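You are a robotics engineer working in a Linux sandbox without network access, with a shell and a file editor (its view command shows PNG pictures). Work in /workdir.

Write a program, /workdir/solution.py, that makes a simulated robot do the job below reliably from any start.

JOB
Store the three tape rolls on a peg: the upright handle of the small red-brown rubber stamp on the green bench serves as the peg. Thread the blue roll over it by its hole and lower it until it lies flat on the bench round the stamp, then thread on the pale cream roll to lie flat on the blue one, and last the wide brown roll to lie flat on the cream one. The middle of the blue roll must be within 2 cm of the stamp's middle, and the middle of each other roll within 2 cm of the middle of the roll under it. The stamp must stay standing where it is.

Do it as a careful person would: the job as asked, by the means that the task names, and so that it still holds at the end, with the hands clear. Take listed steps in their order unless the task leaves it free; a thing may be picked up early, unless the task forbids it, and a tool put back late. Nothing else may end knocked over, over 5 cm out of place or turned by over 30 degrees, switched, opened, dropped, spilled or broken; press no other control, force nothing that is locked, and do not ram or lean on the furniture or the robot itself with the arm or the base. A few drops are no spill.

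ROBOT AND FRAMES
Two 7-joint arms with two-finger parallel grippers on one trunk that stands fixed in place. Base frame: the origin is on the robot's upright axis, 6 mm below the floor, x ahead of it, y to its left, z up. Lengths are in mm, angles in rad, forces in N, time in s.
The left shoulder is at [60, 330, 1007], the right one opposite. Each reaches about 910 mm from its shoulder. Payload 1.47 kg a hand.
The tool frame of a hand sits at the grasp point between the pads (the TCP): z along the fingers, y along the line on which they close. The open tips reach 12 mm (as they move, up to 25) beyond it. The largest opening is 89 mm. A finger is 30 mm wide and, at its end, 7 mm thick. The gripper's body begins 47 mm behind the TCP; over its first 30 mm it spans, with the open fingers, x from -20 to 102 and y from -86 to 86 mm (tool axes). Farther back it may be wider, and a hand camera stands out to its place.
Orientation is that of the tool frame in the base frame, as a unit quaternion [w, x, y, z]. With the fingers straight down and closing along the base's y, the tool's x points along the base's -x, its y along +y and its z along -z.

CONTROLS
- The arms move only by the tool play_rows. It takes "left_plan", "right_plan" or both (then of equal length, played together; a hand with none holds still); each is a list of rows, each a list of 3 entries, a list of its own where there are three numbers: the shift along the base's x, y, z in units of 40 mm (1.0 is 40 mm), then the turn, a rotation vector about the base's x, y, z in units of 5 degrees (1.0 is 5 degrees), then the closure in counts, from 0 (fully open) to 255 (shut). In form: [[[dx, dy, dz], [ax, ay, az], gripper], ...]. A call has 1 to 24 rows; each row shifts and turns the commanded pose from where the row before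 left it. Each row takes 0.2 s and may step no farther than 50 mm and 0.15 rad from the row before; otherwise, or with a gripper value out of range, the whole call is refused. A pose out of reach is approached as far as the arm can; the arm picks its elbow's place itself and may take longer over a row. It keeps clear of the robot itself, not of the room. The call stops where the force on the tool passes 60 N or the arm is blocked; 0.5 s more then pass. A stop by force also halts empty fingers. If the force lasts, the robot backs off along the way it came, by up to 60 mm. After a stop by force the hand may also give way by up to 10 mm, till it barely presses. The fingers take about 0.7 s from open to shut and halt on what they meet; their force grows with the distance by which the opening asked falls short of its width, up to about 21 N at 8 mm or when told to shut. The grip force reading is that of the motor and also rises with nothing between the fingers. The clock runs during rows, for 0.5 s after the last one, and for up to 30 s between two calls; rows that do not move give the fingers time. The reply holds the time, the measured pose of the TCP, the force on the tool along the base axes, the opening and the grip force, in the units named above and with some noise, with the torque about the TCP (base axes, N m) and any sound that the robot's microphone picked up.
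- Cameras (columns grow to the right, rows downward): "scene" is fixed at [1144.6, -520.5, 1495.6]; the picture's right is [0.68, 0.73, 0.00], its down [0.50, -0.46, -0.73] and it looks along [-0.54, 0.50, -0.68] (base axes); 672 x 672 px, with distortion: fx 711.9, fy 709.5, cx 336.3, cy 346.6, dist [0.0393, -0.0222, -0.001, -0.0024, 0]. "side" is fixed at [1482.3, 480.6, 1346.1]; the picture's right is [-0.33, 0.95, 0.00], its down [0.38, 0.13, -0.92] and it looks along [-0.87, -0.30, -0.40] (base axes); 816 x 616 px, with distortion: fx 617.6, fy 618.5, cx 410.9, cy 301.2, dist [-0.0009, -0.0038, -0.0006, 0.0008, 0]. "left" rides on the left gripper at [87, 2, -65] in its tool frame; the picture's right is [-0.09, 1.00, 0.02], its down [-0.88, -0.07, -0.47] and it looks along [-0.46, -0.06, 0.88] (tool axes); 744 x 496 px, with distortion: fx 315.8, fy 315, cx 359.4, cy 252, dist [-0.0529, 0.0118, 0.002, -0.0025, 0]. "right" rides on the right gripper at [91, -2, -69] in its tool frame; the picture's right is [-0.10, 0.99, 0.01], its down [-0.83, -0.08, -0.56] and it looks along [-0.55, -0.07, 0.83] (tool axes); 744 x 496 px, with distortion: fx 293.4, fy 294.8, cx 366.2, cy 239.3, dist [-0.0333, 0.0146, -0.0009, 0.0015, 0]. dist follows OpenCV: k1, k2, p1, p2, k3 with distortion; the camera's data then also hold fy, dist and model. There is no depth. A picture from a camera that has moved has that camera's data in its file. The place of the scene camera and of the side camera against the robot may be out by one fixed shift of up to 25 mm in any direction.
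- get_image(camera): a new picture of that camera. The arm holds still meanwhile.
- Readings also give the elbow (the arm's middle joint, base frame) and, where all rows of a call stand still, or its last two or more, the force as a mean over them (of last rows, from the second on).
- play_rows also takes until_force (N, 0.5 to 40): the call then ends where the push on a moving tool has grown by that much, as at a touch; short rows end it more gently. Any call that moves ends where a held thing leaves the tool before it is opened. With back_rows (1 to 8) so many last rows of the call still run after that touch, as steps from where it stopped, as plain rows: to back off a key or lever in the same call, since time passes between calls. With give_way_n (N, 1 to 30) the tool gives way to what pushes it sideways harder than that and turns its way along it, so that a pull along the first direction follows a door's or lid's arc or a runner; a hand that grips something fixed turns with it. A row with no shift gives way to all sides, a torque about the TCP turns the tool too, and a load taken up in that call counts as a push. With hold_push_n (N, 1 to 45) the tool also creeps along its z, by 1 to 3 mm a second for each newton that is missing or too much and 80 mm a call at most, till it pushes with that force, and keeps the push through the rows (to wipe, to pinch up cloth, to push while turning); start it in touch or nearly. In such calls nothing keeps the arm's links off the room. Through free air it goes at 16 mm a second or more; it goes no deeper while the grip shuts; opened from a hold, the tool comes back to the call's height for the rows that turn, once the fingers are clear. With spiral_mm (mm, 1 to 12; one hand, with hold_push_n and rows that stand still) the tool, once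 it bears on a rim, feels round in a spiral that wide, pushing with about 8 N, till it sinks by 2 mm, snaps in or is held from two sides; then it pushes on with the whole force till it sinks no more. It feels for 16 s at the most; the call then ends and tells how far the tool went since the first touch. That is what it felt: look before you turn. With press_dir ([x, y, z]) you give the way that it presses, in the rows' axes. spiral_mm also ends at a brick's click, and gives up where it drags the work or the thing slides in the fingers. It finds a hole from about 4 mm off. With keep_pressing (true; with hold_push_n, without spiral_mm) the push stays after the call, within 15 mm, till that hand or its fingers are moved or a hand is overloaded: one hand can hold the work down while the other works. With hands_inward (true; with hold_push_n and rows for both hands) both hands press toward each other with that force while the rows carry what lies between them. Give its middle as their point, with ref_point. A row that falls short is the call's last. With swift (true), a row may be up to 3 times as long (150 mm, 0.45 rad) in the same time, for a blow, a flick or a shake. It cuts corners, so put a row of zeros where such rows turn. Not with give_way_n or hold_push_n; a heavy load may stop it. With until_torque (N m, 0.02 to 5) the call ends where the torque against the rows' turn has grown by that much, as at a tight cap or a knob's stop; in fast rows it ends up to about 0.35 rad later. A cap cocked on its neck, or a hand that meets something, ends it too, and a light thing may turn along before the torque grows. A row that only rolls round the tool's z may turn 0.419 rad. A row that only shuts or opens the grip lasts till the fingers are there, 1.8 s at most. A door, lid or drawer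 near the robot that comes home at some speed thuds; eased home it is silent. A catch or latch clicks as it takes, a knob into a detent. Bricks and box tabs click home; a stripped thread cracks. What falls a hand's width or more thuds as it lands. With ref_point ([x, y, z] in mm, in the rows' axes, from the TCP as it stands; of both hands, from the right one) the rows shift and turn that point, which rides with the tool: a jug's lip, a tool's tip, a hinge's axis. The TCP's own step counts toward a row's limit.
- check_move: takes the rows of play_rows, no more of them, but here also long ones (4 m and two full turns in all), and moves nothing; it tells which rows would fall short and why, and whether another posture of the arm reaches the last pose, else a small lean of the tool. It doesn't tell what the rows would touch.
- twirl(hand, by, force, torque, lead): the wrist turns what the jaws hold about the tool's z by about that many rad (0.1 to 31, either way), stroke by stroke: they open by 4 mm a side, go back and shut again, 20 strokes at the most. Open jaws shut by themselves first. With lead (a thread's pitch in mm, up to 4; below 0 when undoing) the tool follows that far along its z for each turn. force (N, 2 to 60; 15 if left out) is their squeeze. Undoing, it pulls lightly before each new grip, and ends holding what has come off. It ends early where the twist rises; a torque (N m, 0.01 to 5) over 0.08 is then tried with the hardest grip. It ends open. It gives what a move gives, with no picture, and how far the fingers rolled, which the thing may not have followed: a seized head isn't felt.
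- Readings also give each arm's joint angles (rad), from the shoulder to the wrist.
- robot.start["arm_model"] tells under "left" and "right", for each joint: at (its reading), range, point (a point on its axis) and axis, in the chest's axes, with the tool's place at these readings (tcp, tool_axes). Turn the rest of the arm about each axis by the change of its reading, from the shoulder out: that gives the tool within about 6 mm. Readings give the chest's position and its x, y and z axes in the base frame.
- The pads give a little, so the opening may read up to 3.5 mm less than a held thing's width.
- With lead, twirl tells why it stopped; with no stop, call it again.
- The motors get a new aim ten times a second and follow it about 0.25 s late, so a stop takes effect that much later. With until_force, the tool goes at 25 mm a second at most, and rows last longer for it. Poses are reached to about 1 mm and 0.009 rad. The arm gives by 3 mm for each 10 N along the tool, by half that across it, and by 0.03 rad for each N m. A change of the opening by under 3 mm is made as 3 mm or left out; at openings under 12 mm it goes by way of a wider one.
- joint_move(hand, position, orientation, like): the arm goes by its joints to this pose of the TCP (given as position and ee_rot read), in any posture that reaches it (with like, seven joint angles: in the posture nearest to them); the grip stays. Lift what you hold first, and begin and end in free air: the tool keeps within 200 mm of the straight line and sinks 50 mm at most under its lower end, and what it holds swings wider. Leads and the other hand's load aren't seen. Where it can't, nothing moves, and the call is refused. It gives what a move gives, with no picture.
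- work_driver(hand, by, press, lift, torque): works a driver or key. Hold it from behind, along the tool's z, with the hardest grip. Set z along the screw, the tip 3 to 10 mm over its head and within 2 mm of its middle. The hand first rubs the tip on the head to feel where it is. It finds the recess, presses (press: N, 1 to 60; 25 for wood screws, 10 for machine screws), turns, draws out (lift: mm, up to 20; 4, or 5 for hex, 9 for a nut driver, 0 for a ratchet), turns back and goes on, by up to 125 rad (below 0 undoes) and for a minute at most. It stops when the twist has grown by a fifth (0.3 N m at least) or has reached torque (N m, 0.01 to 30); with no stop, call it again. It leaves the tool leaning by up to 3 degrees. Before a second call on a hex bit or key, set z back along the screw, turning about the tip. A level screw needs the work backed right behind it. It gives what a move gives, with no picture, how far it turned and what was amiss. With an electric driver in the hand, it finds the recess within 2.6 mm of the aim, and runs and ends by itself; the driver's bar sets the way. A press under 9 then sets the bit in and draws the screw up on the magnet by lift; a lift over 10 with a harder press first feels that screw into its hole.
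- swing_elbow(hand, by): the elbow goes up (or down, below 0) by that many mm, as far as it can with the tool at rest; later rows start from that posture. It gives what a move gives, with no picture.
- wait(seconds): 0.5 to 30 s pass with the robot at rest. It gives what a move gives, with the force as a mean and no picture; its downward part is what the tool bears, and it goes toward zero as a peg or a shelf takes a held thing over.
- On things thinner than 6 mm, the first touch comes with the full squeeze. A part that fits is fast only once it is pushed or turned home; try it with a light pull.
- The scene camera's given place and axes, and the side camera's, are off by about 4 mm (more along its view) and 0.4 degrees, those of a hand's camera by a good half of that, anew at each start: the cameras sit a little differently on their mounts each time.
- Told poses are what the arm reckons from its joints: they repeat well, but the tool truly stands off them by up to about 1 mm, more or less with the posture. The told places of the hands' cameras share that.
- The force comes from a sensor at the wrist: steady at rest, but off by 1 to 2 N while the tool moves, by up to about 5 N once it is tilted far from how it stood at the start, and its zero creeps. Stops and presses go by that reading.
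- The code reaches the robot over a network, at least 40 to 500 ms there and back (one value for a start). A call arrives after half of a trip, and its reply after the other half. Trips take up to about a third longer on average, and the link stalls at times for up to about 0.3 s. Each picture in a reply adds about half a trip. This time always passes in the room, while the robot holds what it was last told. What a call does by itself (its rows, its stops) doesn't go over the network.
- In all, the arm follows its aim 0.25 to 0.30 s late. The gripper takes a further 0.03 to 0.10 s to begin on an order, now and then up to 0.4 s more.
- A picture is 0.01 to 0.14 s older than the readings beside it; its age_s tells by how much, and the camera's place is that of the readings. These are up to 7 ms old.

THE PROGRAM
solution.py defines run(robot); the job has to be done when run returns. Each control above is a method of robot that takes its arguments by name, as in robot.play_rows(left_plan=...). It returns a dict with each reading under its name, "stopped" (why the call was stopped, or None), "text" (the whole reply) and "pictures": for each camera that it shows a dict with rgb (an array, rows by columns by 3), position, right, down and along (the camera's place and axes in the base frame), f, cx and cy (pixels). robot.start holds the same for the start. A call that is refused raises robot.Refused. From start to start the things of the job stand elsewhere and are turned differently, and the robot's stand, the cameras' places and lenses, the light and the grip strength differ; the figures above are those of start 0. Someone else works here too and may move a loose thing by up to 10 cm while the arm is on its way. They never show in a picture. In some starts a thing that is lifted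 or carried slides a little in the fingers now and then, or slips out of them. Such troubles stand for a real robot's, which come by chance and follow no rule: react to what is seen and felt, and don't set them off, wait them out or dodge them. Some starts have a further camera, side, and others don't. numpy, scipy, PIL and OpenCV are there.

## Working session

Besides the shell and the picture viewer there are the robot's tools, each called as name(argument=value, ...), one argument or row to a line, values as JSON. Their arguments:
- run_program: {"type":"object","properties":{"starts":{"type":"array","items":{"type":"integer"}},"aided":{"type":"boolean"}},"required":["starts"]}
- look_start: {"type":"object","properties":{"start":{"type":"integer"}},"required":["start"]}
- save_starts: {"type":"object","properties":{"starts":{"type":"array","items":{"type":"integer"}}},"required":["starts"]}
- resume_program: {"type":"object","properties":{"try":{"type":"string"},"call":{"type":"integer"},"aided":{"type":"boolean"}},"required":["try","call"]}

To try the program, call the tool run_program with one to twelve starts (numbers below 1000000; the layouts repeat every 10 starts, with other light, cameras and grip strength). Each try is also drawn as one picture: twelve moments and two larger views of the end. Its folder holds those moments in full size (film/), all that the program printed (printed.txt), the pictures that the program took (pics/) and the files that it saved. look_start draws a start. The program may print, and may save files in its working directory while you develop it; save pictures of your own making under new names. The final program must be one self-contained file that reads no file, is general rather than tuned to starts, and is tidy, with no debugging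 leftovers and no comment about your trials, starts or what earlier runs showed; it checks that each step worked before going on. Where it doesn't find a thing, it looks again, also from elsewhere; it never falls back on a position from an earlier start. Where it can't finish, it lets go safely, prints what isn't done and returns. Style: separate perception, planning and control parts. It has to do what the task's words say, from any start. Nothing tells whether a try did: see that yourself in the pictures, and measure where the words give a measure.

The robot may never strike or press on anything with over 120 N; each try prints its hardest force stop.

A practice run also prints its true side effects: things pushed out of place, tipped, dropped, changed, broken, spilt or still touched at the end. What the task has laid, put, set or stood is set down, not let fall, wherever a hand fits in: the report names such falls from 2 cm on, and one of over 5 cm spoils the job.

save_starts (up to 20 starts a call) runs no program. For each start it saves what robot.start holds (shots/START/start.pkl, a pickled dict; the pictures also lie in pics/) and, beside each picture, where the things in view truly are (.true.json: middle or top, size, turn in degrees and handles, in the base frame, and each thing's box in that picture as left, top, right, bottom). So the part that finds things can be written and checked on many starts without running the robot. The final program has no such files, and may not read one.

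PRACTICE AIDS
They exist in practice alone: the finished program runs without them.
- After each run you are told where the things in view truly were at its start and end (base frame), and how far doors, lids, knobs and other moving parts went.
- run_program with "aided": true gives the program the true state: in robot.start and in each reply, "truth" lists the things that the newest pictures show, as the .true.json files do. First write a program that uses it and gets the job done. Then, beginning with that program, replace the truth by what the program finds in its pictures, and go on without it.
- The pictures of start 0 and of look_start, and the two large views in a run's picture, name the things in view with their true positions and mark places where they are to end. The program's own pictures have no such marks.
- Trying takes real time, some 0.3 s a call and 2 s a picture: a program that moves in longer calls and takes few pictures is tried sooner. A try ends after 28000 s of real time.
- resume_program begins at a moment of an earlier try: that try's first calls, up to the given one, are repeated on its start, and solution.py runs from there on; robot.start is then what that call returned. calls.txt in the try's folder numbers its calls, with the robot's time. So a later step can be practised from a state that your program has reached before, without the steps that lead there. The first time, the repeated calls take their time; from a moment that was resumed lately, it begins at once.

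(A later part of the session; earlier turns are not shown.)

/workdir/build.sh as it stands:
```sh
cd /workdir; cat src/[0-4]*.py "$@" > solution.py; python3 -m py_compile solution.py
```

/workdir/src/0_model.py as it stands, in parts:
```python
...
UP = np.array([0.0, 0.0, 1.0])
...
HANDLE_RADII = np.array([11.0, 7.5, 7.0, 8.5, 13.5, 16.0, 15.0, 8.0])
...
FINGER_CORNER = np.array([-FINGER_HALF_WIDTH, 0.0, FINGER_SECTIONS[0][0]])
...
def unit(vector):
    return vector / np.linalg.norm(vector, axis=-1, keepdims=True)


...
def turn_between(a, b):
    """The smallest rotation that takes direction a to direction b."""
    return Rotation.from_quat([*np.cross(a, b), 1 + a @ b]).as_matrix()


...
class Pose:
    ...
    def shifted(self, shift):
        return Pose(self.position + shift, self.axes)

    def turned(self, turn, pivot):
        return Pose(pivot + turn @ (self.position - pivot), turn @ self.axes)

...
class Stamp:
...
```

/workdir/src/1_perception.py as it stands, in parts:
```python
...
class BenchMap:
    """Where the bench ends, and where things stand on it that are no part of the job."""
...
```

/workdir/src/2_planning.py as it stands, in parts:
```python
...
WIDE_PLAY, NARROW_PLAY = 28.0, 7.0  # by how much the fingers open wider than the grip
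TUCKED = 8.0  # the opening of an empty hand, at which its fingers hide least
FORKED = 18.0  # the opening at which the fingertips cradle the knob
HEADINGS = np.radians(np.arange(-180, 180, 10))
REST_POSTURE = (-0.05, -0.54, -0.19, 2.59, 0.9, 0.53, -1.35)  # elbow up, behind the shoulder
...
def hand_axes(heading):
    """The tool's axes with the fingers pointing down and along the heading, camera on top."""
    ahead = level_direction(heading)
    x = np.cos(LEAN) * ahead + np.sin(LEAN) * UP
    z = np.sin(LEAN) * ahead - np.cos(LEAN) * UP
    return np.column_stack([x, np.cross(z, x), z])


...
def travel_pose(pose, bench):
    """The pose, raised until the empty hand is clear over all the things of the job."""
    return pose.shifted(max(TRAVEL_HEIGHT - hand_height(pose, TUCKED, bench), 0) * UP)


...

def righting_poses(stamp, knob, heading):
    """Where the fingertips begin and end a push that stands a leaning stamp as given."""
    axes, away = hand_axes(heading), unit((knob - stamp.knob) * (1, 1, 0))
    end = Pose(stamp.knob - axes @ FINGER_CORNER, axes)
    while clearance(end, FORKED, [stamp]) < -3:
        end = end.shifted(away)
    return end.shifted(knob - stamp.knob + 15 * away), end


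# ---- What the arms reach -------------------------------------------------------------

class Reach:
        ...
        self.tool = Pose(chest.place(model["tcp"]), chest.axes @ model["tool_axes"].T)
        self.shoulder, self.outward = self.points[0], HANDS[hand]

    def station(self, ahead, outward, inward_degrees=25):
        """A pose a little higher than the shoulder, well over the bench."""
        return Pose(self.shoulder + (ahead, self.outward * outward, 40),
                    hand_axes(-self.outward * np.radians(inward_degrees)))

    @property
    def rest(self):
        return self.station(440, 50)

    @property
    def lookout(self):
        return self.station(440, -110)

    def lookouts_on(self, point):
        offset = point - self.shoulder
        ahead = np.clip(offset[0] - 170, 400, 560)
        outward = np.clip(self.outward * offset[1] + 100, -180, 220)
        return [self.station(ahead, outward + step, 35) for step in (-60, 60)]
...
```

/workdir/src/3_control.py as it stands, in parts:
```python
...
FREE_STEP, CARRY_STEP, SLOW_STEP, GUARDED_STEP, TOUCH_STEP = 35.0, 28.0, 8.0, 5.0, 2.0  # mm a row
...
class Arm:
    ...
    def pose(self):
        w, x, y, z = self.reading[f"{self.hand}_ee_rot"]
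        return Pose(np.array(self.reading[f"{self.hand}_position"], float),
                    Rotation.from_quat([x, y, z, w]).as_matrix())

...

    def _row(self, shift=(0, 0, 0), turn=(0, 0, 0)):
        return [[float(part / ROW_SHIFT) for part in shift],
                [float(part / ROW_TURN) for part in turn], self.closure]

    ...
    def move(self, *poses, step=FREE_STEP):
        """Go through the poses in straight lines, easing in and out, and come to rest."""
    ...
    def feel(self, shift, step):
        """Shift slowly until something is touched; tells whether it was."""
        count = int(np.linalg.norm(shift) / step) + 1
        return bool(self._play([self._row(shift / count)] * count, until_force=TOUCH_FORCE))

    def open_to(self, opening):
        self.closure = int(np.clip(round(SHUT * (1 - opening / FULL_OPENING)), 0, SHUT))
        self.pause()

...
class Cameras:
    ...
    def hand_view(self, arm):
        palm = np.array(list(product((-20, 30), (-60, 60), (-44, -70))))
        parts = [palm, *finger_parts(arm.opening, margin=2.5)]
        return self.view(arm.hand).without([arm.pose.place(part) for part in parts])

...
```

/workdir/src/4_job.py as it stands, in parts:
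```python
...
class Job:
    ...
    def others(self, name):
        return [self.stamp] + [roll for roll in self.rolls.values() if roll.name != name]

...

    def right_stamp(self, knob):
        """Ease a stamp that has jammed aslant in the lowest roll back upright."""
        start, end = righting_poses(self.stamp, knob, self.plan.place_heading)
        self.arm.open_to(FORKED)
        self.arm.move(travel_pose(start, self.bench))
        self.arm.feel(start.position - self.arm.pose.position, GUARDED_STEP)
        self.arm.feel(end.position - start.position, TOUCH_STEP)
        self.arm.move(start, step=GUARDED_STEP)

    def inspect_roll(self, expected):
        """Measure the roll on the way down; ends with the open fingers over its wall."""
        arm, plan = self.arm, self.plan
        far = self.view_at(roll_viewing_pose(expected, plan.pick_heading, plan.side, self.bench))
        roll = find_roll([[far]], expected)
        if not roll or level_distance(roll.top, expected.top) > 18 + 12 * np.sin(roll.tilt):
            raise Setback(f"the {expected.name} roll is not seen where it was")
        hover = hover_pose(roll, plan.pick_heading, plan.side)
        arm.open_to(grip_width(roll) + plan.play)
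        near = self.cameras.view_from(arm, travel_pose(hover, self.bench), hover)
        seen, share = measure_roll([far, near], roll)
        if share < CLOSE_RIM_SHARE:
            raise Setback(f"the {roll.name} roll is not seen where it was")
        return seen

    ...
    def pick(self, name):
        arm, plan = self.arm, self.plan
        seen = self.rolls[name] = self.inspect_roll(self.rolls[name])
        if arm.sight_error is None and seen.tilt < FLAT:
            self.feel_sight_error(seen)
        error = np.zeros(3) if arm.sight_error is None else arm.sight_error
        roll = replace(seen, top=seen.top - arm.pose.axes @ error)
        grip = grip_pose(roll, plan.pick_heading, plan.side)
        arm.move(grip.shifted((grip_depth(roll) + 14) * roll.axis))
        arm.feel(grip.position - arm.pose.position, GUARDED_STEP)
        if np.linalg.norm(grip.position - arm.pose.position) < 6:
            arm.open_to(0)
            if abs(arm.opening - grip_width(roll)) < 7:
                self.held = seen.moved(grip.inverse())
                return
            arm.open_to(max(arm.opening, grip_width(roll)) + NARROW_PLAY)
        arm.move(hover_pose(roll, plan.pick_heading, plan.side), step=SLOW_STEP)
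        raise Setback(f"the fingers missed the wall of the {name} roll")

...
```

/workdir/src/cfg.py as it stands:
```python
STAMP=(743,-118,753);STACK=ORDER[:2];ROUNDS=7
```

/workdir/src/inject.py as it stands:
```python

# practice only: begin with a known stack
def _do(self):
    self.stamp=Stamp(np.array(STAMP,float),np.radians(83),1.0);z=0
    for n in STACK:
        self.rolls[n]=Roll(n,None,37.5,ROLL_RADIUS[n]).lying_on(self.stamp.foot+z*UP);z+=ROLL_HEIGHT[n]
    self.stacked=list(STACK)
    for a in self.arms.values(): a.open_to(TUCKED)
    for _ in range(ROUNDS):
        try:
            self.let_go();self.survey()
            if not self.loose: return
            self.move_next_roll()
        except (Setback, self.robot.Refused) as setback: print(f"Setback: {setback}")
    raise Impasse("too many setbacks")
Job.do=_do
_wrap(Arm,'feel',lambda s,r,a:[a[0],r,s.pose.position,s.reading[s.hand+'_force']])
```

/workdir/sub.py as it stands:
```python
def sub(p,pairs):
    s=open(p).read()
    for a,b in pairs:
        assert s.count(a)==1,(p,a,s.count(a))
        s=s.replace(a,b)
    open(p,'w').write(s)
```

View /workdir/v/a.png

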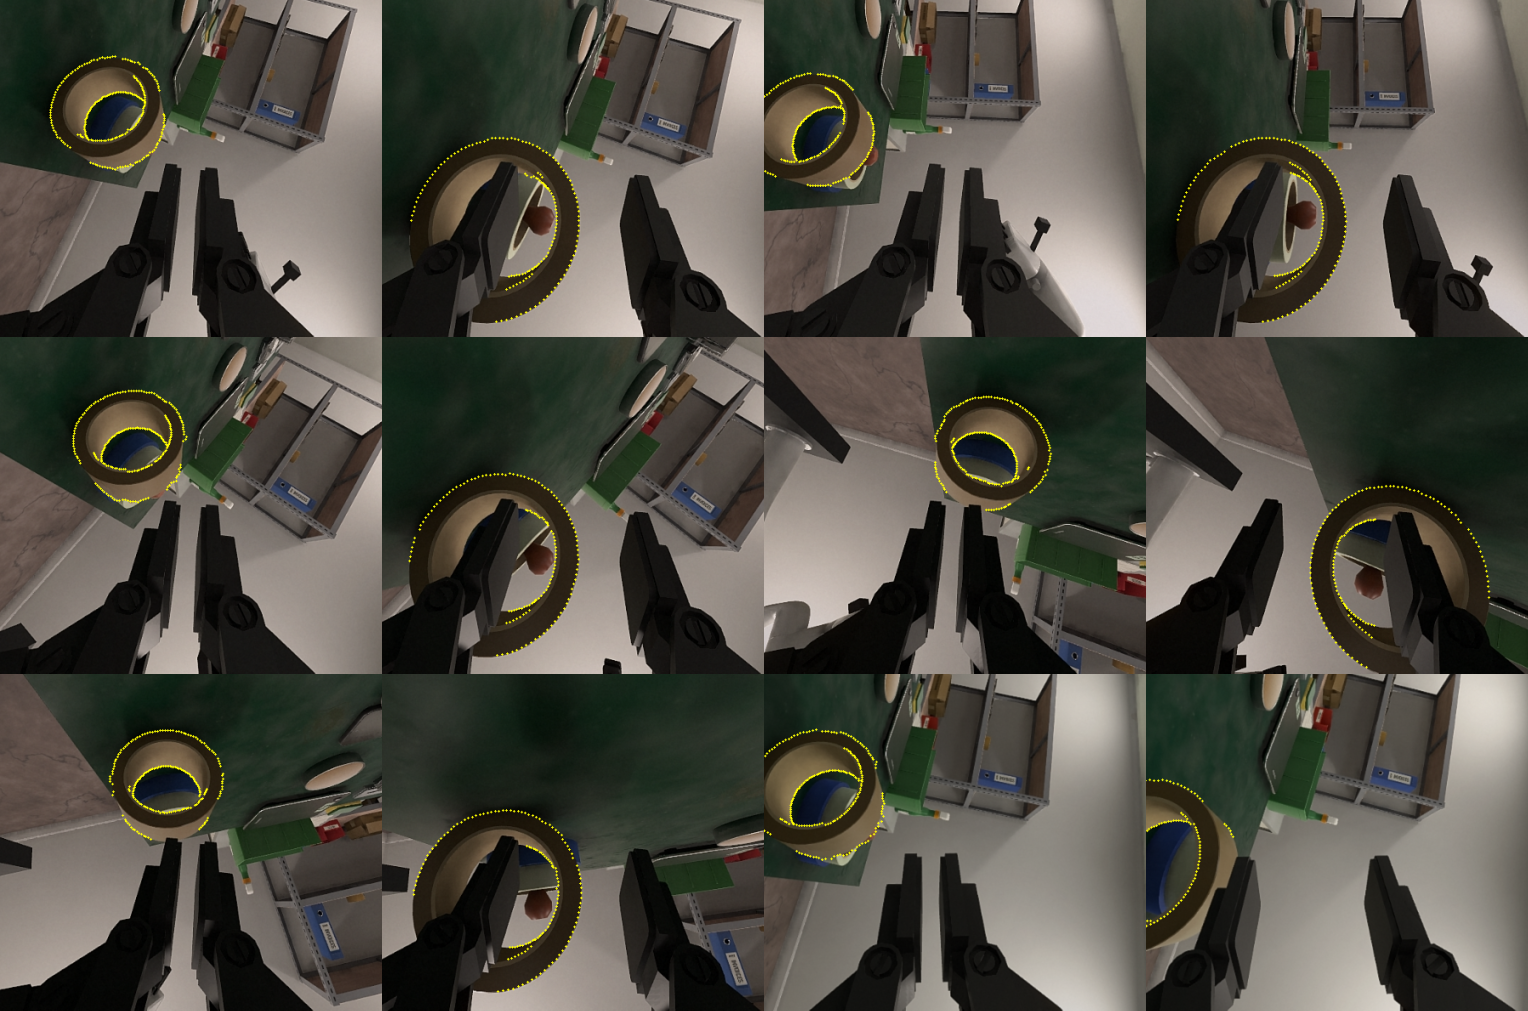

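```bash
cd /workdir && python3 - <<'E'
from sub import sub
p='src/2_planning.py';s=open(p).read()
a=s.index('def righting_poses');b=s.index('# ---- What the arms reach')
s=s[:a]+'''def righting_poses(stamp, knob, heading):
    """Poses that pinch the knob of a leaning stamp, free its block and stand it as given."""
    axes, offset = hand_axes(heading), knob - stamp.knob
    knob, away = knob + 5 * UP, unit(offset)
    pinch = Pose(knob - axes @ (FINGER_CORNER + (9, 0, -9)), axes)
    lean = unit(knob - stamp.foot + 8 * away - 8 * UP)
    upright = pinch.turned(turn_between(lean, UP), knob).shifted(-offset)
    return pinch, pinch.shifted(6 * away + 2 * UP), upright


'''+s[b:]
s=s.replace("FORKED = 18.0  # the opening at which the fingertips cradle the knob\n","")
open(p,'w').write(s)
p='src/4_job.py';s=open(p).read()
a=s.index('    def right_stamp');b=s.index('    def inspect_roll')
s=s[:a]+'''    def right_stamp(self, knob):
        """Stand a stamp upright again that a falling roll has left aslant in the lowest one."""
        arm, opening = self.arm, 2 * HANDLE_RADII.max() + WIDE_PLAY
        pinch, freed, upright = righting_poses(self.stamp, knob, self.plan.place_heading)
        arm.open_to(opening)
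        arm.move(travel_pose(pinch, self.bench))
        arm.feel(pinch.position - arm.misjudgement - arm.pose.position, GUARDED_STEP)
        offset = arm.pose.position - pinch.position
        arm.open_to(0)
        try:
            if arm.holds_something:
                arm.move(freed.shifted(offset), upright.shifted(offset), step=GUARDED_STEP)
        finally:
            arm.feel(-12 * UP, TOUCH_STEP)
            arm.open_to(opening)

'''+s[b:]
open(p,'w').write(s)
sub('src/4_job.py',[('''        error = np.zeros(3) if arm.sight_error is None else arm.sight_error
        roll = replace(seen, top=seen.top - arm.pose.axes @ error)
''','''        roll = replace(seen, top=seen.top - arm.misjudgement)
''')])
sub('src/3_control.py',[('''    def _row(''','''    @property
    def misjudgement(self):
        return np.zeros(3) if self.sight_error is None else self.pose.axes @ self.sight_error

    def _row(''')])
E
sh build.sh src/debug.py src/cfg.py src/inject.py; tail -n 2 runs/009_start{4,10}/calls.txt; tail -n 2 runs/009_start{4,10}/out.txt
```

```text
==> runs/009_start4/calls.txt <==
119 186.4 s play_rows
120 186.5 s get_image

==> runs/009_start10/calls.txt <==
119 226.3 s play_rows
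120 226.7 s get_image
==> runs/009_start4/out.txt <==
   TRUE blue[778.0, -29.0, 771.0]t0 cream[782.0, -28.0, 795.0]t0 brown[858.0, 8.0, 810.0]t90 stamp[791.0, -31.0, 799.0]t23y87.0
Not done: practice. Not on the peg: brown.

==> runs/009_start10/out.txt <==
   TRUE blue[673.0, -38.0, 778.0]t0 cream[681.0, -31.0, 803.0]t0 brown[637.0, -79.0, 820.0]t47 stamp[683.0, -38.0, 807.0]t15y90.0
Not done: practice. Not on the peg: brown.
```

resume_program(
  try="runs/014_start17",
  call=150,
  aided=true,
)

```text
start 17: the program ran to its end; ended at 348 s after 78 calls; force stops 0; side effects: none; picture: runs/016_start17/film.png
truly, at the start (base frame, mm): masking tape middle [713.0, 40.0, 766.0], turned 26.0 degrees; bench back top [731.0, 71.0, 753.0], turned 83.0 degrees; clear tape roll middle [610.0, -327.0, 765.0], turned 61.0 degrees; brown tape roll middle [743.0, 179.0, 777.0], turned 172.0 degrees; rubber stamp middle [744.0, -121.0, 792.0], turned 83.0 degrees
truly, at the end (base frame, mm): masking tape middle [746.0, -120.0, 766.0], turned 23.0 degrees; bench back top [731.0, 71.0, 753.0], turned 83.0 degrees; clear tape roll middle [752.0, -130.0, 790.0], turned 90.0 degrees; brown tape roll middle [751.0, -122.0, 826.0], turned 152.0 degrees; rubber stamp middle [750.0, -122.0, 792.0], turned 89.0 degrees
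truly, parts that move: kitchen scale tare button slides from 0 (shut) to 2 (open) mm: -0 at the start, -0 to -0 on the way, -0 at the end
Done {'the stamp was leaning': 1}
```

```bash
cd /workdir && python3 - <<'E'
from sub import sub
sub('src/inject.py',[("    self.stamp=Stamp(np.array(STAMP,float)","    STAMP=[(778,-30,758),(673,-38,766)][self.robot.start['time']>200]\n    self.stamp=Stamp(np.array(STAMP,float)"),
("    for _ in range(ROUNDS):","    self.bench=BenchMap([self.cameras.hand_view(a) for a in self.arms.values()],STAMP[2],self.others(None))\n    for _ in range(ROUNDS):")])
E
sh build.sh src/debug.py src/cfg.py src/inject.py
```

```text
(no output)
```

resume_program(
  try="runs/009_start4",
  call=120,
  aided=true,
)

```text
start 4: the program ran to its end; ended at 199 s after 12 calls; force stops 0; side effects: tape brown tipped; picture: runs/017_start4/film.png
truly, at the start (base frame, mm): masking tape middle [780.0, 87.0, 771.0], turned -179.0 degrees; bench back top [734.0, 152.0, 758.0], turned 87.0 degrees; clear tape roll middle [765.0, -314.0, 770.0], turned 42.0 degrees; brown tape roll middle [818.0, 266.0, 782.0], turned 81.0 degrees; rubber stamp middle [779.0, -30.0, 797.0], turned 87.0 degrees
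truly, at the end (base frame, mm): masking tape middle [778.0, -29.0, 771.0], turned -157.0 degrees; bench back top [734.0, 152.0, 758.0], turned 87.0 degrees; clear tape roll middle [782.0, -28.0, 795.0], turned 83.0 degrees; brown tape roll middle [858.0, 8.0, 810.0], turned 118.0 degrees; rubber stamp middle [791.0, -31.0, 799.0], turned 87.0 degrees
truly, parts that move: kitchen scale tare button slides from 0 (shut) to 2 (open) mm: -0 at the start, -0 to -0 on the way, -0 at the end
Not done: no hand can move the brown roll. Not on the peg: brown.
```

resume_program(
  try="runs/009_start10",
  call=120,
  aided=true,
)

```text
start 10: the program ran to its end; ended at 447 s after 126 calls; force stops 0; side effects: none; picture: runs/018_start10/film.png
truly, at the start (base frame, mm): masking tape middle [735.0, 94.0, 778.0], turned -80.0 degrees; bench back top [649.0, 161.0, 766.0], turned 90.0 degrees; clear tape roll middle [693.0, -238.0, 778.0], turned 129.0 degrees; brown tape roll middle [595.0, 308.0, 790.0], turned 74.0 degrees; rubber stamp middle [673.0, -38.0, 805.0], turned 90.0 degrees
truly, at the end (base frame, mm): masking tape middle [673.0, -38.0, 778.0], turned -98.0 degrees; bench back top [649.0, 161.0, 766.0], turned 90.0 degrees; clear tape roll middle [674.0, -39.0, 803.0], turned 152.0 degrees; brown tape roll middle [674.0, -39.0, 839.0], turned 51.0 degrees; rubber stamp middle [673.0, -38.0, 805.0], turned 90.0 degrees
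truly, parts that move: kitchen scale tare button slides from 0 (shut) to 2 (open) mm: -0 at the start, -0 to -0 on the way, -0 at the end
Done {'the cream roll does not lie true': 1}
```

```bash
cd /workdir && ls && wc -l src/*.py && cat build.sh && cat src/0_model.py src/1_perception.py
```

```text
__pycache__
build.sh
exp1.py
geo.py
kin.py
mont.py
off.py
pics
runs
shots
slips.sh
solution.py
src
src_v1
start0
sub.py
sumr.py
t1.py
t10.py
t11.py
t2.py
t3.py
t4.py
t5.py
t6.py
t7.py
t8.py
t9.py
v
  215 src/0_model.py
  496 src/1_perception.py
  300 src/2_planning.py
  125 src/3_control.py
  479 src/4_job.py
   63 src/aided_job.py
    1 src/cfg.py
   18 src/collect.py
   50 src/debug.py
   21 src/grip_test.py
   19 src/inject.py
    4 src/quiet.py
 1791 total
cd /workdir; cat src/[0-4]*.py "$@" > solution.py; python3 -m py_compile solution.py
"""Thread three tape rolls over the handle of a rubber stamp.

Each roll is pinched by its wall, one finger in its hole. The hand leans along the
wall, which keeps its knuckles off the stamp's knob and lets its camera look down
through the hole. Lengths are in mm, angles in rad, places in the base frame.
"""
from contextlib import suppress
from copy import copy
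from dataclasses import dataclass, field, replace
from functools import lru_cache
from itertools import product

import cv2
import numpy as np
from scipy import fft, ndimage
from scipy.optimize import least_squares
from scipy.spatial.transform import Rotation

# ======================================================================================
# Shapes
# ======================================================================================

UP = np.array([0.0, 0.0, 1.0])
HANDS = {"left": 1, "right": -1}

# Nominal sizes. They seed the fits; the sizes that count are measured.
ORDER = ("blue", "cream", "brown")
HOLE_RADIUS = 37.5
ROLL_RADIUS = {"blue": 56.0, "cream": 50.0, "brown": 51.7}
ROLL_HEIGHT = {"blue": 25.0, "cream": 24.0, "brown": 48.0}
BLOCK_HALF = np.array([31.0, 15.0])
BLOCK_LEVELS = (3.5, 18.5)
HANDLE_LEVELS = np.array([19.0, 27.0, 36.0, 44.0, 54.0, 63.0, 70.0, 78.0])
HANDLE_RADII = np.array([11.0, 7.5, 7.0, 8.5, 13.5, 16.0, 15.0, 8.0])

# The gripper, in its tool frame. A finger's sections: (z, thickness behind the pad).
FULL_OPENING = 89.0
FINGER_HALF_WIDTH = 15.0
FINGER_SECTIONS = ((24.0, 7.0), (12.0, 8.0), (8.0, 13.0), (-14.0, 14.0), (-36.0, 34.0),
                   (-50.0, 40.0))
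FINGER_CORNER = np.array([-FINGER_HALF_WIDTH, 0.0, FINGER_SECTIONS[0][0]])


class Setback(Exception):
    """A step did not go as planned."""


def best_of(scored):
    """The thing with the highest score among (score, thing), or None."""
    return max(scored, key=lambda pair: pair[0], default=(0, None))[1]


def unit(vector):
    return vector / np.linalg.norm(vector, axis=-1, keepdims=True)


def level_direction(angle):
    return np.stack([np.cos(angle), np.sin(angle), np.zeros_like(angle)], axis=-1)


def level_distance(a, b):
    return np.linalg.norm((a - b)[..., :2], axis=-1)


def spokes(count):
    return level_direction(np.linspace(0, 2 * np.pi, count, endpoint=False))


def turn_between(a, b):
    """The smallest rotation that takes direction a to direction b."""
    return Rotation.from_quat([*np.cross(a, b), 1 + a @ b]).as_matrix()


def column_distance(beside, above):
    """Signed distance to an upright column, from the distances to its side and top."""
    outside = np.hypot(np.maximum(beside, 0), np.maximum(above, 0))
    return outside + np.minimum(np.maximum(beside, above), 0)


@dataclass(frozen=True)
class Pose:
    position: np.ndarray
    axes: np.ndarray

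    def place(self, points):
        return self.position + points @ self.axes.T

    def inverse(self):
        return Pose(-self.position @ self.axes, self.axes.T)

    def shifted(self, shift):
        return Pose(self.position + shift, self.axes)

    def turned(self, turn, pivot):
        return Pose(pivot + turn @ (self.position - pivot), turn @ self.axes)

    def step_to(self, other):
        """The shift and the rotation vector that lead to the other pose."""
        turn = Rotation.from_matrix(other.axes @ self.axes.T).as_rotvec()
        return other.position - self.position, turn

    def towards(self, other, share):
        shift, turn = self.step_to(other)
        return Pose(self.position + share * shift,
                    Rotation.from_rotvec(share * turn).as_matrix() @ self.axes)


@dataclass(frozen=True)
class Roll:
    name: str
    top: np.ndarray  # middle of the upper face
    inner: float
    outer: float
    axis: np.ndarray = field(default_factory=UP.copy)

    @property
    def height(self):
        return ROLL_HEIGHT[self.name] * self.outer / ROLL_RADIUS[self.name]

    @property
    def foot(self):
        return self.top - self.height * self.axis

    @property
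    def middle(self):
        return (self.top + self.foot) / 2

    @property
    def tilt(self):
        return np.arccos(min(self.axis[2], 1.0))

    @property
    def lowest(self):
        return min(self.top[2], self.foot[2]) - self.outer * np.sin(self.tilt)

    @property
    def flipped(self):
        return replace(self, top=self.foot, axis=-self.axis)

    def radials(self, count):
        return spokes(count) @ turn_between(UP, self.axis).T

    def moved(self, pose):
        return replace(self, top=pose.place(self.top), axis=pose.axes @ self.axis)

    def lying_on(self, point):
        return replace(self, top=point + self.height * UP, axis=UP)

    def convex_parts(self, margin=0.0):
        rim = (self.outer + margin) * self.radials(32)
        return [np.vstack([self.top + rim, self.foot + rim])]

    def distance(self, points):
        along = (points - self.middle) @ self.axis
        across = np.linalg.norm(np.cross(points - self.top, self.axis), axis=-1)
        return column_distance(np.maximum(across - self.outer, self.inner - across),
                               abs(along) - self.height / 2)


@dataclass(frozen=True)
class Stamp:
    foot: np.ndarray  # middle of the underside
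    yaw: float  # direction of the block's long side
    scale: float = 1.0

    @property
    def top(self):
        return self.foot + self.scale * HANDLE_LEVELS[-1] * UP

    @property
    def knob(self):
        return self.foot + self.scale * HANDLE_LEVELS[HANDLE_RADII.argmax()] * UP

    @property
    def pose(self):
        return Pose(self.foot, Rotation.from_rotvec(self.yaw * UP).as_matrix())

    def convex_parts(self, margin=0.0):
        long, short = BLOCK_HALF + margin
        block = np.array(list(product((-long, long), (-short, short), BLOCK_LEVELS)))
        rings = [(radius + margin) * spokes(32) + level * UP
                 for level, radius in zip(HANDLE_LEVELS, HANDLE_RADII)]
        parts = [block] + [np.vstack(pair) for pair in zip(rings, rings[1:])]
        return [self.pose.place(self.scale * part) for part in parts]

    def distance(self, points):
        local = self.pose.inverse().place(points) / self.scale
        x, y, z = np.moveaxis(local, -1, 0)
        beside = column_distance(abs(x) - BLOCK_HALF[0], abs(y) - BLOCK_HALF[1])
        block = column_distance(beside, z - BLOCK_LEVELS[1])
        handle = column_distance(np.hypot(x, y) - HANDLE_RADII.max(), z - HANDLE_LEVELS[-1])
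        return self.scale * np.minimum(block, handle)


def finger_parts(opening, margin=0.0):
    """Corner points of the convex pieces of both fingers, in the tool frame."""
    parts = []
    for side in (-1, 1):
        sections = [[(edge * (FINGER_HALF_WIDTH + margin), side * (opening / 2 + y), z + margin)
                     for edge in (-1, 0, 1) for y in (-margin, thickness + margin)]
                    for z, thickness in FINGER_SECTIONS]
        parts += [np.array(a + b) for a, b in zip(sections, sections[1:])]
    return parts


@lru_cache
def hand_points(opening):
    """Points over the fingers, body, camera and wrist, in the tool frame."""
    half = opening / 2 + 42
    body = list(product((-20, 20), np.linspace(-half, half, 7), (-47, -77)))
    camera = list(product((70, 110), (-25, 25), (-47, -95)))
    wrist = [spokes(12) * (42, 55, 0) + z * UP for z in range(-80, -261, -45)]
    return np.vstack([*finger_parts(opening), body, camera, *wrist])


# ======================================================================================
# Perception
# ======================================================================================

WORK_MIDDLE = np.array([710.0, 20.0, 0.0])  # the stretch before the robot that is searched
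WORK_HALF = np.array([330.0, 640.0])
NEARBY_HALF = np.array([200.0, 200.0])
MAP_CELL = 5.0
FLAT = np.radians(5)  # a roll that tilts less lies flat
STEEP = np.radians(24)
RIM_SHARE, CLOSE_RIM_SHARE = 0.6, 0.45  # these shares of a roll's rims must fit
OUTLINE_LENGTH = 90.0  # this much of the stamp's outline must fit


def plane_grid(middle, half, cell, normal=UP):
    x, y = np.meshgrid(*(np.arange(-reach, reach, cell) for reach in half), indexing="ij")
    return Pose(middle, turn_between(UP, normal)).place(np.stack([x, y, 0 * x], axis=-1))


def white_balance(picture):
    """Channel gains that make the bright, pale parts of a picture grey."""
    rgb = cv2.blur(picture["rgb"].astype(np.float32), (5, 5)).reshape(-1, 3)
    pale = rgb[(rgb.max(axis=1) < 245) & (rgb.max(axis=1) < 1.3 * rgb.min(axis=1))]
    if len(pale) < 500:
        return np.ones(3, np.float32)
    bright = pale[pale.sum(axis=1) >= np.percentile(pale.sum(axis=1), 90)]
    return 1 / np.median(bright / bright.mean(axis=1, keepdims=True), axis=0)


def redness(rgb):
    return np.log((rgb[..., 0] + 4) / (rgb[..., 1] + 4))


def blueness(rgb):
    return np.log((rgb[..., 2] + 4) / (rgb[..., :2].max(axis=-1) + 4))


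def is_red(rgb):
    return redness(rgb) > 0.3


def is_green(rgb):
    return (redness(rgb) < -0.1) & (blueness(rgb) < 0.02)


class View:
    """A picture with its camera's model and a mask of the pixels that may be used."""

    def __init__(self, picture, gains):
        self.rgb = cv2.GaussianBlur(picture["rgb"].astype(np.float32), (0, 0), 0.7) * gains
        self.position = np.array(picture["position"], float)
        self.axes = np.array([picture[key] for key in ("right", "down", "along")], float)
        self.focal = np.array([picture["f"], picture.get("fy", picture["f"])], float)
        self.middle = np.array([picture["cx"], picture["cy"]], float)
        self.dist = np.array(picture.get("dist", np.zeros(5)), float)
        self.usable = np.zeros(self.rgb.shape[:2], np.uint8)
        self.usable[2:-2, 2:-2] = 1

    def _distort(self, flat):
        k1, k2, p1, p2, k3 = self.dist
        x, y = flat[..., 0], flat[..., 1]
        r2 = np.minimum(x * x + y * y, 1.2 * np.sum((self.middle / self.focal) ** 2))
        gain = 1 + r2 * (k1 + r2 * (k2 + r2 * k3))
        return np.stack([x * gain + 2 * p1 * x * y + p2 * (r2 + 2 * x * x),
                         y * gain + 2 * p2 * x * y + p1 * (r2 + 2 * y * y)], axis=-1)

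    def pixels(self, points):
        local = (points - self.position) @ self.axes.T
        flat = np.clip(local[..., :2] / np.maximum(local[..., 2:], 1.0), -5, 5)
        return self._distort(flat) * self.focal + self.middle

    def rays(self, pixels):
        flat = seen = (pixels - self.middle) / self.focal
        for _ in range(8):
            flat = flat + seen - self._distort(flat)
        return flat @ self.axes[:2] + self.axes[2]

    def pixel_size(self, point):
        return max((point - self.position) @ self.axes[2], 1.0) / self.focal[0]

    def sample(self, pixels):
        """The colours at the pixels, and which of them may be used."""
        shape = pixels.shape[:-1]
        spots = pixels.astype(np.float32).reshape(-1, shape[-1], 2)
        rgb = cv2.remap(self.rgb, spots, None, cv2.INTER_LINEAR,
                        borderMode=cv2.BORDER_REPLICATE)
        usable = cv2.remap(self.usable, spots, None, cv2.INTER_NEAREST)
        return rgb.reshape(*shape, 3), usable.reshape(shape) > 0

    def colours(self, points):
        return self.sample(self.pixels(points))

    def shows(self, thing):
        return self.colours(np.vstack(thing.convex_parts()))[1].mean() > 0.4

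    def silhouette(self, parts):
        mask = np.zeros_like(self.usable)
        for part in parts:
            hull = cv2.convexHull(np.round(8 * self.pixels(part)).astype(np.int32))
            cv2.fillConvexPoly(mask, hull, 1, shift=3)
        return mask

    def without(self, parts):
        """The same view, less the pixels that the given convex parts cover."""
        view = copy(self)
        view.usable = self.usable & (1 - self.silhouette(parts))
        return view


def strongest_rise(profiles, offsets, either_way=False):
    """For each profile: where it rises most, favouring its middle, and how steeply."""
    slope = np.gradient(ndimage.gaussian_filter1d(profiles, 1.0, axis=1), offsets, axis=1)
    slope = abs(slope) if either_way else slope
    favour = np.exp(-0.5 * (offsets / offsets[-1]) ** 2)
    best = np.argmax((slope * favour)[:, 1:-1], axis=1) + 1
    rows = np.arange(len(profiles))
    for _ in range(2):
        uphill = np.argmax([slope[rows, best + k] for k in (-1, 0, 1)], axis=0) - 1
        best = np.clip(best + uphill, 1, len(offsets) - 2)
    before, peak, after = (slope[rows, best + k] for k in (-1, 0, 1))
    fraction = 0.5 * (after - before) / np.maximum(2 * peak - before - after, 1e-6)
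    where = offsets[best] + np.clip(fraction, -1, 1) * (offsets[1] - offsets[0])
    return where, np.where(peak >= np.maximum(before, after), peak, 0.0)


def softened(misses, slack):
    """Residuals whose squares add up to a loss that discounts outliers."""
    return np.sign(misses) * slack * np.sqrt(np.log1p((misses / slack) ** 2))


# ---- Bench ---------------------------------------------------------------------------

class BenchMap:
    """Where the bench ends, and where things stand on it that are no part of the job."""

    def __init__(self, views, level, known):
        self.level = level
        self.grid = plane_grid(WORK_MIDDLE + level * UP, WORK_HALF, MAP_CELL)
        green = np.zeros(self.grid.shape[:2], bool)
        seen = green.copy()
        parts = [part for thing in known for part in thing.convex_parts(margin=8.0)]
        for view in views:
            rgb, usable = view.without(parts).colours(self.grid)
            green |= usable & is_green(cv2.blur(rgb, (2, 2)))
            seen |= usable
        green = ndimage.binary_opening(green, iterations=2)
        bench = np.zeros(green.shape, np.uint8)
        if green.any():
            hull = cv2.convexHull(cv2.findNonZero(green.astype(np.uint8)))
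            cv2.fillConvexPoly(bench, hull, 1)
        self._inland = MAP_CELL * ndimage.distance_transform_edt(bench)
        clutter = ndimage.binary_opening(seen & ~green & (self._inland > 25), iterations=2)
        self._room = MAP_CELL * ndimage.distance_transform_edt(~clutter)
        self.bare = (bench > 0) & ~clutter

    def _read(self, chart, points):
        cells = (points[:, :2] - self.grid[0, 0, :2]) / MAP_CELL
        return ndimage.map_coordinates(chart, cells.T, order=1, mode="nearest")

    def inland(self, points):
        """How far inside the bench's edge the points are."""
< truncated lines 421-462 >
...32(radius)) / cell, 0)
        return fft.ifft2(spectrum * fft.fft2(ring * facing / ring.sum())).real

    scores = np.array([np.minimum(circle_score(scale * expected.inner),
                                  circle_score(scale * expected.outer)) for scale in scales])
    best = scores.max(axis=0)
    guesses = []
    for i, j in np.argwhere((best == ndimage.maximum_filter(best, 25)) & (best > 0.25)):
        top = view.position + (grid[i, j] - view.position) / scales[scores[:, i, j].argmax()]
        guess = replace(expected, top=top)
        if tape_colour(view, guess) == expected.name:
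            guesses.append((best[i, j], guess))
    return guesses


def clear_rims(view, roll, radials):
    """For each rim: whether it is outer, whether it is lower, and where it makes an edge.

    Light comes from above, so the face stands out from a wall that looks up less.
    The lower rims are used only where they tell a tilt.
    """
    for outer, radius in enumerate((roll.inner, roll.outer)):
        normals = radials if outer else -radials
        sights = view.position - roll.foot - radius * radials
        wall_shows = np.sum(normals * sights, axis=1) > 0
        yield outer, 0, ~wall_shows | (roll.axis[2] > normals[:, 2] + 0.3)
        if roll.tilt > 2 * FLAT:
            slants = sights / (sights @ roll.axis)[:, None] - roll.axis
            in_hole = np.linalg.norm(radius * radials + roll.height * slants, axis=1) < radius
            yield outer, 1, wall_shows if outer else in_hole


def rim_edges(view, roll, span):
    """Rays to the rims, the (outer, lower) of the rim that each meets, and the number sought."""
    pixel = view.pixel_size(roll.top)
    span = max(span, 2.5 * pixel)
    offsets = np.linspace(-span, span, 2 * int(span / (0.6 * pixel)) + 1)
    radials = roll.radials(120)
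    rays, rims, sought = [], [], 0
    for outer, lower, clear in clear_rims(view, roll, radials):
        middle, radius = (roll.top, roll.foot)[lower], (roll.inner, roll.outer)[outer]
        rgb, usable = view.colours(middle + (radius + offsets[:, None]) * radials[:, None])
        shade = np.log(rgb[..., 2 if outer and roll.name == "blue" else 0] + 60)
        where, steepness = strongest_rise(-shade if outer else shade, offsets, roll.tilt > STEEP)
        usable = clear & usable.all(axis=1)
        found = usable & (steepness * pixel > 0.012)
        rays.append(middle + (radius + where[found, None]) * radials[found] - view.position)
        rims.append(np.tile((outer, lower), (found.sum(), 1)))
        sought += usable.sum()
    return np.vstack(rays), np.vstack(rims).T, sought


def fit_roll(views, guess, tilting=False, sizing=True, spans=(7.0, 4.0, 2.0, 1.2)):
    """Fit the rims; gives the roll and the share of the rims that agrees."""
    firm = 1e3
    size_weight = 0.5 if sizing and guess.tilt < FLAT else firm
    tilt_weight = 0.02 if tilting else firm
    weights = np.array([0.01, 0.01, 0.01, size_weight, size_weight, tilt_weight, tilt_weight])
    sideways = guess.radials(4)[:2] / guess.outer

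    def changed(change):
        return replace(guess, top=guess.top + change[:3], inner=guess.inner + change[3],
                       outer=guess.outer + change[4],
                       axis=unit(guess.axis + change[5:] @ sideways))

    def misses(change, edges):
        roll, result = changed(change), []
        for view, (rays, (outer, lower), _) in zip(views, edges):
            middles = np.where(lower[:, None], roll.foot, roll.top) - view.position
            hits = rays * ((middles @ roll.axis) / (rays @ roll.axis))[:, None] - middles
            miss = np.linalg.norm(hits, axis=1) - np.where(outer, roll.outer, roll.inner)
            result.append(miss / view.pixel_size(roll.top))
        return result

    def residuals(change, edges, slack):
        return np.append(softened(np.hstack(misses(change, edges)), slack), weights * change)

    change = np.zeros(7)
    for span in spans:
        edges = [rim_edges(view, changed(change), span) for view in views]
        if sum(len(rays) for rays, _, _ in edges) < 50:
            return guess, 0.0
        change = least_squares(residuals, change, args=(edges, 0.4 * span), x_scale="jac",
                               max_nfev=25).x
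        if max(abs(change[3:5])) > 6 or np.linalg.norm(change[:3]) > 60:
            return guess, 0.0
    share = min(np.sum(abs(miss) < 1.0) / max(sought, 60)
                for miss, (_, _, sought) in zip(misses(change, edges), edges))
    return changed(change), share


def measure_roll(views, guess):
    """The roll as it lies, level unless it clearly tilts, and the share of it that fits."""
    roll, share = fit_roll(views, guess, tilting=True)
    if roll.tilt > FLAT:
        roll, share = fit_roll(views, replace(guess, top=roll.top, axis=roll.axis), tilting=True)
    flat, flat_share = fit_roll(views, replace(roll, axis=UP))
    return (roll, share) if roll.tilt > FLAT and share > flat_share + 0.03 else (flat, flat_share)


def find_roll(view_sets, expected, half=NEARBY_HALF, others=()):
    """The best sighting of the roll that is none of the others, or None.

    The views of a set are of one camera.
    """
    sightings = []
    for views in view_sets:
        guesses = [guess for view in views for guess in roll_guesses(view, expected, half)]
        for score, guess in sorted(guesses, key=lambda pair: -pair[0])[:4]:
            showing = [view for view in views if view.shows(guess)]
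            roll, share = measure_roll(showing, guess)
            colours = [tape_colour(view, roll) for view in sum(view_sets, [])]
            votes = sum(1 if colour == roll.name else -1 for colour in colours if colour)
            if share > RIM_SHARE and votes >= 0 and all(
                    np.linalg.norm(roll.top - other.top) > roll.height / 2 for other in others):
                sightings.append((score + share + 0.3 * len(showing) + 0.1 * votes, roll))
    return best_of(sightings)


def tape_likeness(rgb, name):
    """How likely each colour is to belong to the named roll or to its card core."""
    red, blue = redness(rgb), blueness(rgb)
    tan = (0.05 < red) & (red < 0.3) & (blue < -0.2)
    pale = (-0.14 < red) & (red < 0.05) & (blue < -0.03) & (rgb[..., 1] > 40)
    own = {"blue": blue > 0.15, "cream": pale, "brown": tan}[name]
    return np.select([own, tan, is_green(rgb)], [1.0, 0.7, 0.0], 0.35)


def find_fallen_roll(views, known, bench):
    """The roll in any attitude, roughly: where the rays to its colour meet in a ring."""
    grid = np.array([bench.grid + height * UP for height in np.arange(-20, 140, MAP_CELL)])
    votes = voters = 0
    for view in views:
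        rgb, usable = view.colours(grid)
        votes, voters = votes + usable * tape_likeness(rgb, known.name), voters + usable
    solid = (votes / np.maximum(voters, 2)) ** 3 * (0.7 + 0.3 * bench.bare)
    spectrum = fft.rfftn(solid.astype(np.float32))
    half, matches = 15, []
    offsets = grid[:2 * half, :2 * half, :2 * half] - grid[half, half, half]
    for tilt in np.linspace(0, np.pi / 2, 11):
        for spoke in spokes(1 + int(36 * np.sin(tilt))):
            axis = np.sin(tilt) * spoke + np.cos(tilt) * UP
            roll = replace(known, top=known.height / 2 * axis, axis=axis)
            distance = roll.distance(offsets).astype(np.float32)
            inside = np.clip(0.5 - distance / MAP_CELL, 0, 1)
            around = np.clip(1 - abs(distance - 8) / 6, 0, 1)
            pattern = fft.rfftn(inside / inside.sum() - around / around.sum(), solid.shape)
            scores = np.roll(fft.irfftn(spectrum * pattern, solid.shape), -half, (0, 1, 2))
            best = np.unravel_index(scores.argmax(), scores.shape)
            matches.append((scores[best], replace(roll, top=roll.top + grid[best])))
    return best_of(match for match in matches if match[0] > 0.28)


def find_held_roll(view, expected):
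    """The roll in the fingers, which may have slid down in them, or None."""
    guesses = [replace(expected, top=expected.top - slide * UP) for slide in (0, 6, 12)]
    fits = [fit_roll([view], guess, tilting=True, sizing=False) for guess in guesses]
    return best_of((share, roll) for roll, share in fits if share > 0.5)


# ---- Stamp ---------------------------------------------------------------------------

def stamp_guesses(view, level):
    """Red blobs that have the outline of the stamp standing at that height."""
    red = ndimage.binary_opening(is_red(view.rgb) & (view.usable > 0))
    count, labels, stats, middles = cv2.connectedComponentsWithStats(red.astype(np.uint8))
    guesses = []
    for label in range(1, count):
        ray = view.rays(middles[label])
        if stats[label, cv2.CC_STAT_AREA] < 80 or ray[2] > -0.1:
            continue
        middle = view.position + ray * (level + 32 - view.position[2]) / ray[2]
        if np.any(abs(middle - WORK_MIDDLE)[:2] > WORK_HALF):
            continue
        blob, matches = labels == label, []
        for yaw in np.arange(0, np.pi, np.pi / 12):
            guess = Stamp(middle - 32 * UP, yaw)
            drawn = np.argwhere(view.silhouette(guess.convex_parts()) & view.usable)
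            if not len(drawn):
                continue
            ray = view.rays(drawn.mean(axis=0)[::-1])
            drawn_at = view.position + ray * (middle[2] - view.position[2]) / ray[2]
            guess = replace(guess, foot=guess.foot + middle - drawn_at)
            mask = (view.silhouette(guess.convex_parts()) & view.usable) > 0
            matches.append(((mask & blob).sum() / (mask | blob).sum(), guess))
        guesses.append(best_of(match for match in matches if match[0] > 0.45))
    return [guess for guess in guesses if guess]


def outline_edges(view, stamp, span):
    """Rays to the edges between red and anything else near the stamp's expected outline."""
    contours, _ = cv2.findContours(view.silhouette(stamp.convex_parts()), cv2.RETR_EXTERNAL,
                                   cv2.CHAIN_APPROX_NONE)
    outline = max(contours, key=len, default=[])
    if len(outline) < 30:
        return np.empty((0, 3))
    outline = ndimage.gaussian_filter1d(outline[:, 0].astype(float), 1.5, axis=0, mode="wrap")
    tangents = unit(np.roll(outline, -1, axis=0) - np.roll(outline, 1, axis=0) + 1e-9)
    normals = tangents[:, ::-1] * (-1, 1)
    span = max(span / view.pixel_size(stamp.top), 3.0)
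    offsets = np.linspace(-span, span, 2 * int(span / 0.6) + 1)
    rgb, usable = view.sample(outline[:, None] + offsets[:, None] * normals[:, None])
    where, steepness = strongest_rise(-np.clip(redness(rgb), -0.1, 0.6), offsets)
    edge = outline + where[:, None] * normals
    inside, outside = (view.sample(edge + step * normals)[0] for step in (-2.5, 3.0))
    found = usable.all(axis=1) & (steepness > 0.03) & is_red(inside) & ~is_red(outside)
    return view.rays(edge[found])


def outline_misses(view, rays, stamp):
    """By how many pixels each ray passes outside the stamp."""
    origin = stamp.pose.inverse().place(view.position) / stamp.scale
    rays = rays @ stamp.pose.axes

    def crossings(levels):
        steps = (levels - origin[2]) / rays[:, 2:]
        return origin[0] + steps * rays[:, :1], origin[1] + steps * rays[:, 1:2]

    x, y = crossings(np.linspace(*BLOCK_LEVELS, 16))
    block = np.maximum(abs(x) - BLOCK_HALF[0], abs(y) - BLOCK_HALF[1])
    levels = np.arange(HANDLE_LEVELS[0], HANDLE_LEVELS[-1] + 0.5)
    handle = np.hypot(*crossings(levels)) - np.interp(levels, HANDLE_LEVELS, HANDLE_RADII)
    nearest = np.minimum(block.min(axis=1), handle.min(axis=1))
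    return nearest * stamp.scale / view.pixel_size((stamp.foot + stamp.top) / 2)


def fit_stamp(views, guess, spans=(6.0, 3.0, 1.5, 1.5)):
    """Fit the stamp's outline; gives the stamp and the length of outline that agrees, per view.

    A single view keeps the guess's size and height, several views measure them.
    """
    weights = np.array([0.01, 0.01, 0.1, 0.1, 0.5] if len(views) > 1 else
                       [0.01, 0.01, 1e3, 0.1, 1e3])

    def changed(change):
        return Stamp(guess.foot + change[:3], guess.yaw + change[3] / BLOCK_HALF[0],
                     guess.scale + change[4] / BLOCK_HALF[0])

    def misses(change, edges):
        return [outline_misses(view, rays, changed(change)) for view, rays in zip(views, edges)]

    def residuals(change, edges, slack):
        return np.append(softened(np.hstack(misses(change, edges)), slack), weights * change)

    change = np.zeros(5)
    for span in spans:
        edges = [outline_edges(view, changed(change), span) for view in views]
        if sum(map(len, edges)) < 20:
            return guess, 0.0
        change = least_squares(residuals, change, args=(edges, 0.5 * span), x_scale="jac",
                               max_nfev=25).x
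    length = min(np.sum(abs(miss) < 1.2) * view.pixel_size(guess.top)
                 for miss, view in zip(misses(change, edges), views))
    return changed(change), length if 0.85 < changed(change).scale < 1.15 else 0.0


def find_stamp(view_sets, level):
    """The best sighting of the stamp standing free near that height, or None."""
    sightings = []
    for views in view_sets:
        for guess in [guess for view in views for guess in stamp_guesses(view, level)]:
            showing = [view for view in views if view.shows(guess)]
            stamp, length = fit_stamp(showing, guess)
            if length > OUTLINE_LENGTH:
                sightings.append((length * len(showing), stamp))
    return best_of(sightings)


def find_knob(views, stamp):
    """The middle of the round red knob, sought near where it is expected, or None."""
    grid, scores = plane_grid(stamp.knob, (36, 36), 0.5), []
    for view in views:
        rim = spokes(24) @ turn_between(UP, unit(view.position - stamp.knob)).T
        inside, outside = (view.colours(grid + radius * rim[:, None, None])[0]
                           for radius in stamp.scale * HANDLE_RADII.max() + np.array([-1.5, 1.5]))
        contrast = np.linalg.norm(np.log((inside + 10) / (outside + 10)), axis=-1)
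        scores.append(is_red(inside) * np.tanh(2 * contrast))
    scores = ndimage.gaussian_filter(np.mean(scores, axis=(0, 1)), 1.0)
    return grid.reshape(-1, 3)[scores.argmax()] if scores.max() > 0.5 else None


def peg_in_place(view, stamp, top_roll=None):
    """Whether the knob or the roll round it shows where expected, and no bench instead."""
    cap = np.vstack([radius * spokes(24) - drop * UP
                     for radius, drop in ((4, 0), (8, 0), (11, 4), (13, 12))])
    knob, _ = view.colours(stamp.top + stamp.scale * cap)
    shown = np.mean(redness(knob) > 0.22)
    if top_roll:
        radius = (top_roll.inner + top_roll.outer) / 2
        face, usable = view.colours(top_roll.top + radius * top_roll.radials(60))
        shown += np.mean(usable & (tape_likeness(face, top_roll.name) == 1))
    return shown > 0.1 and np.mean(redness(knob) < -0.2) < 0.08
```

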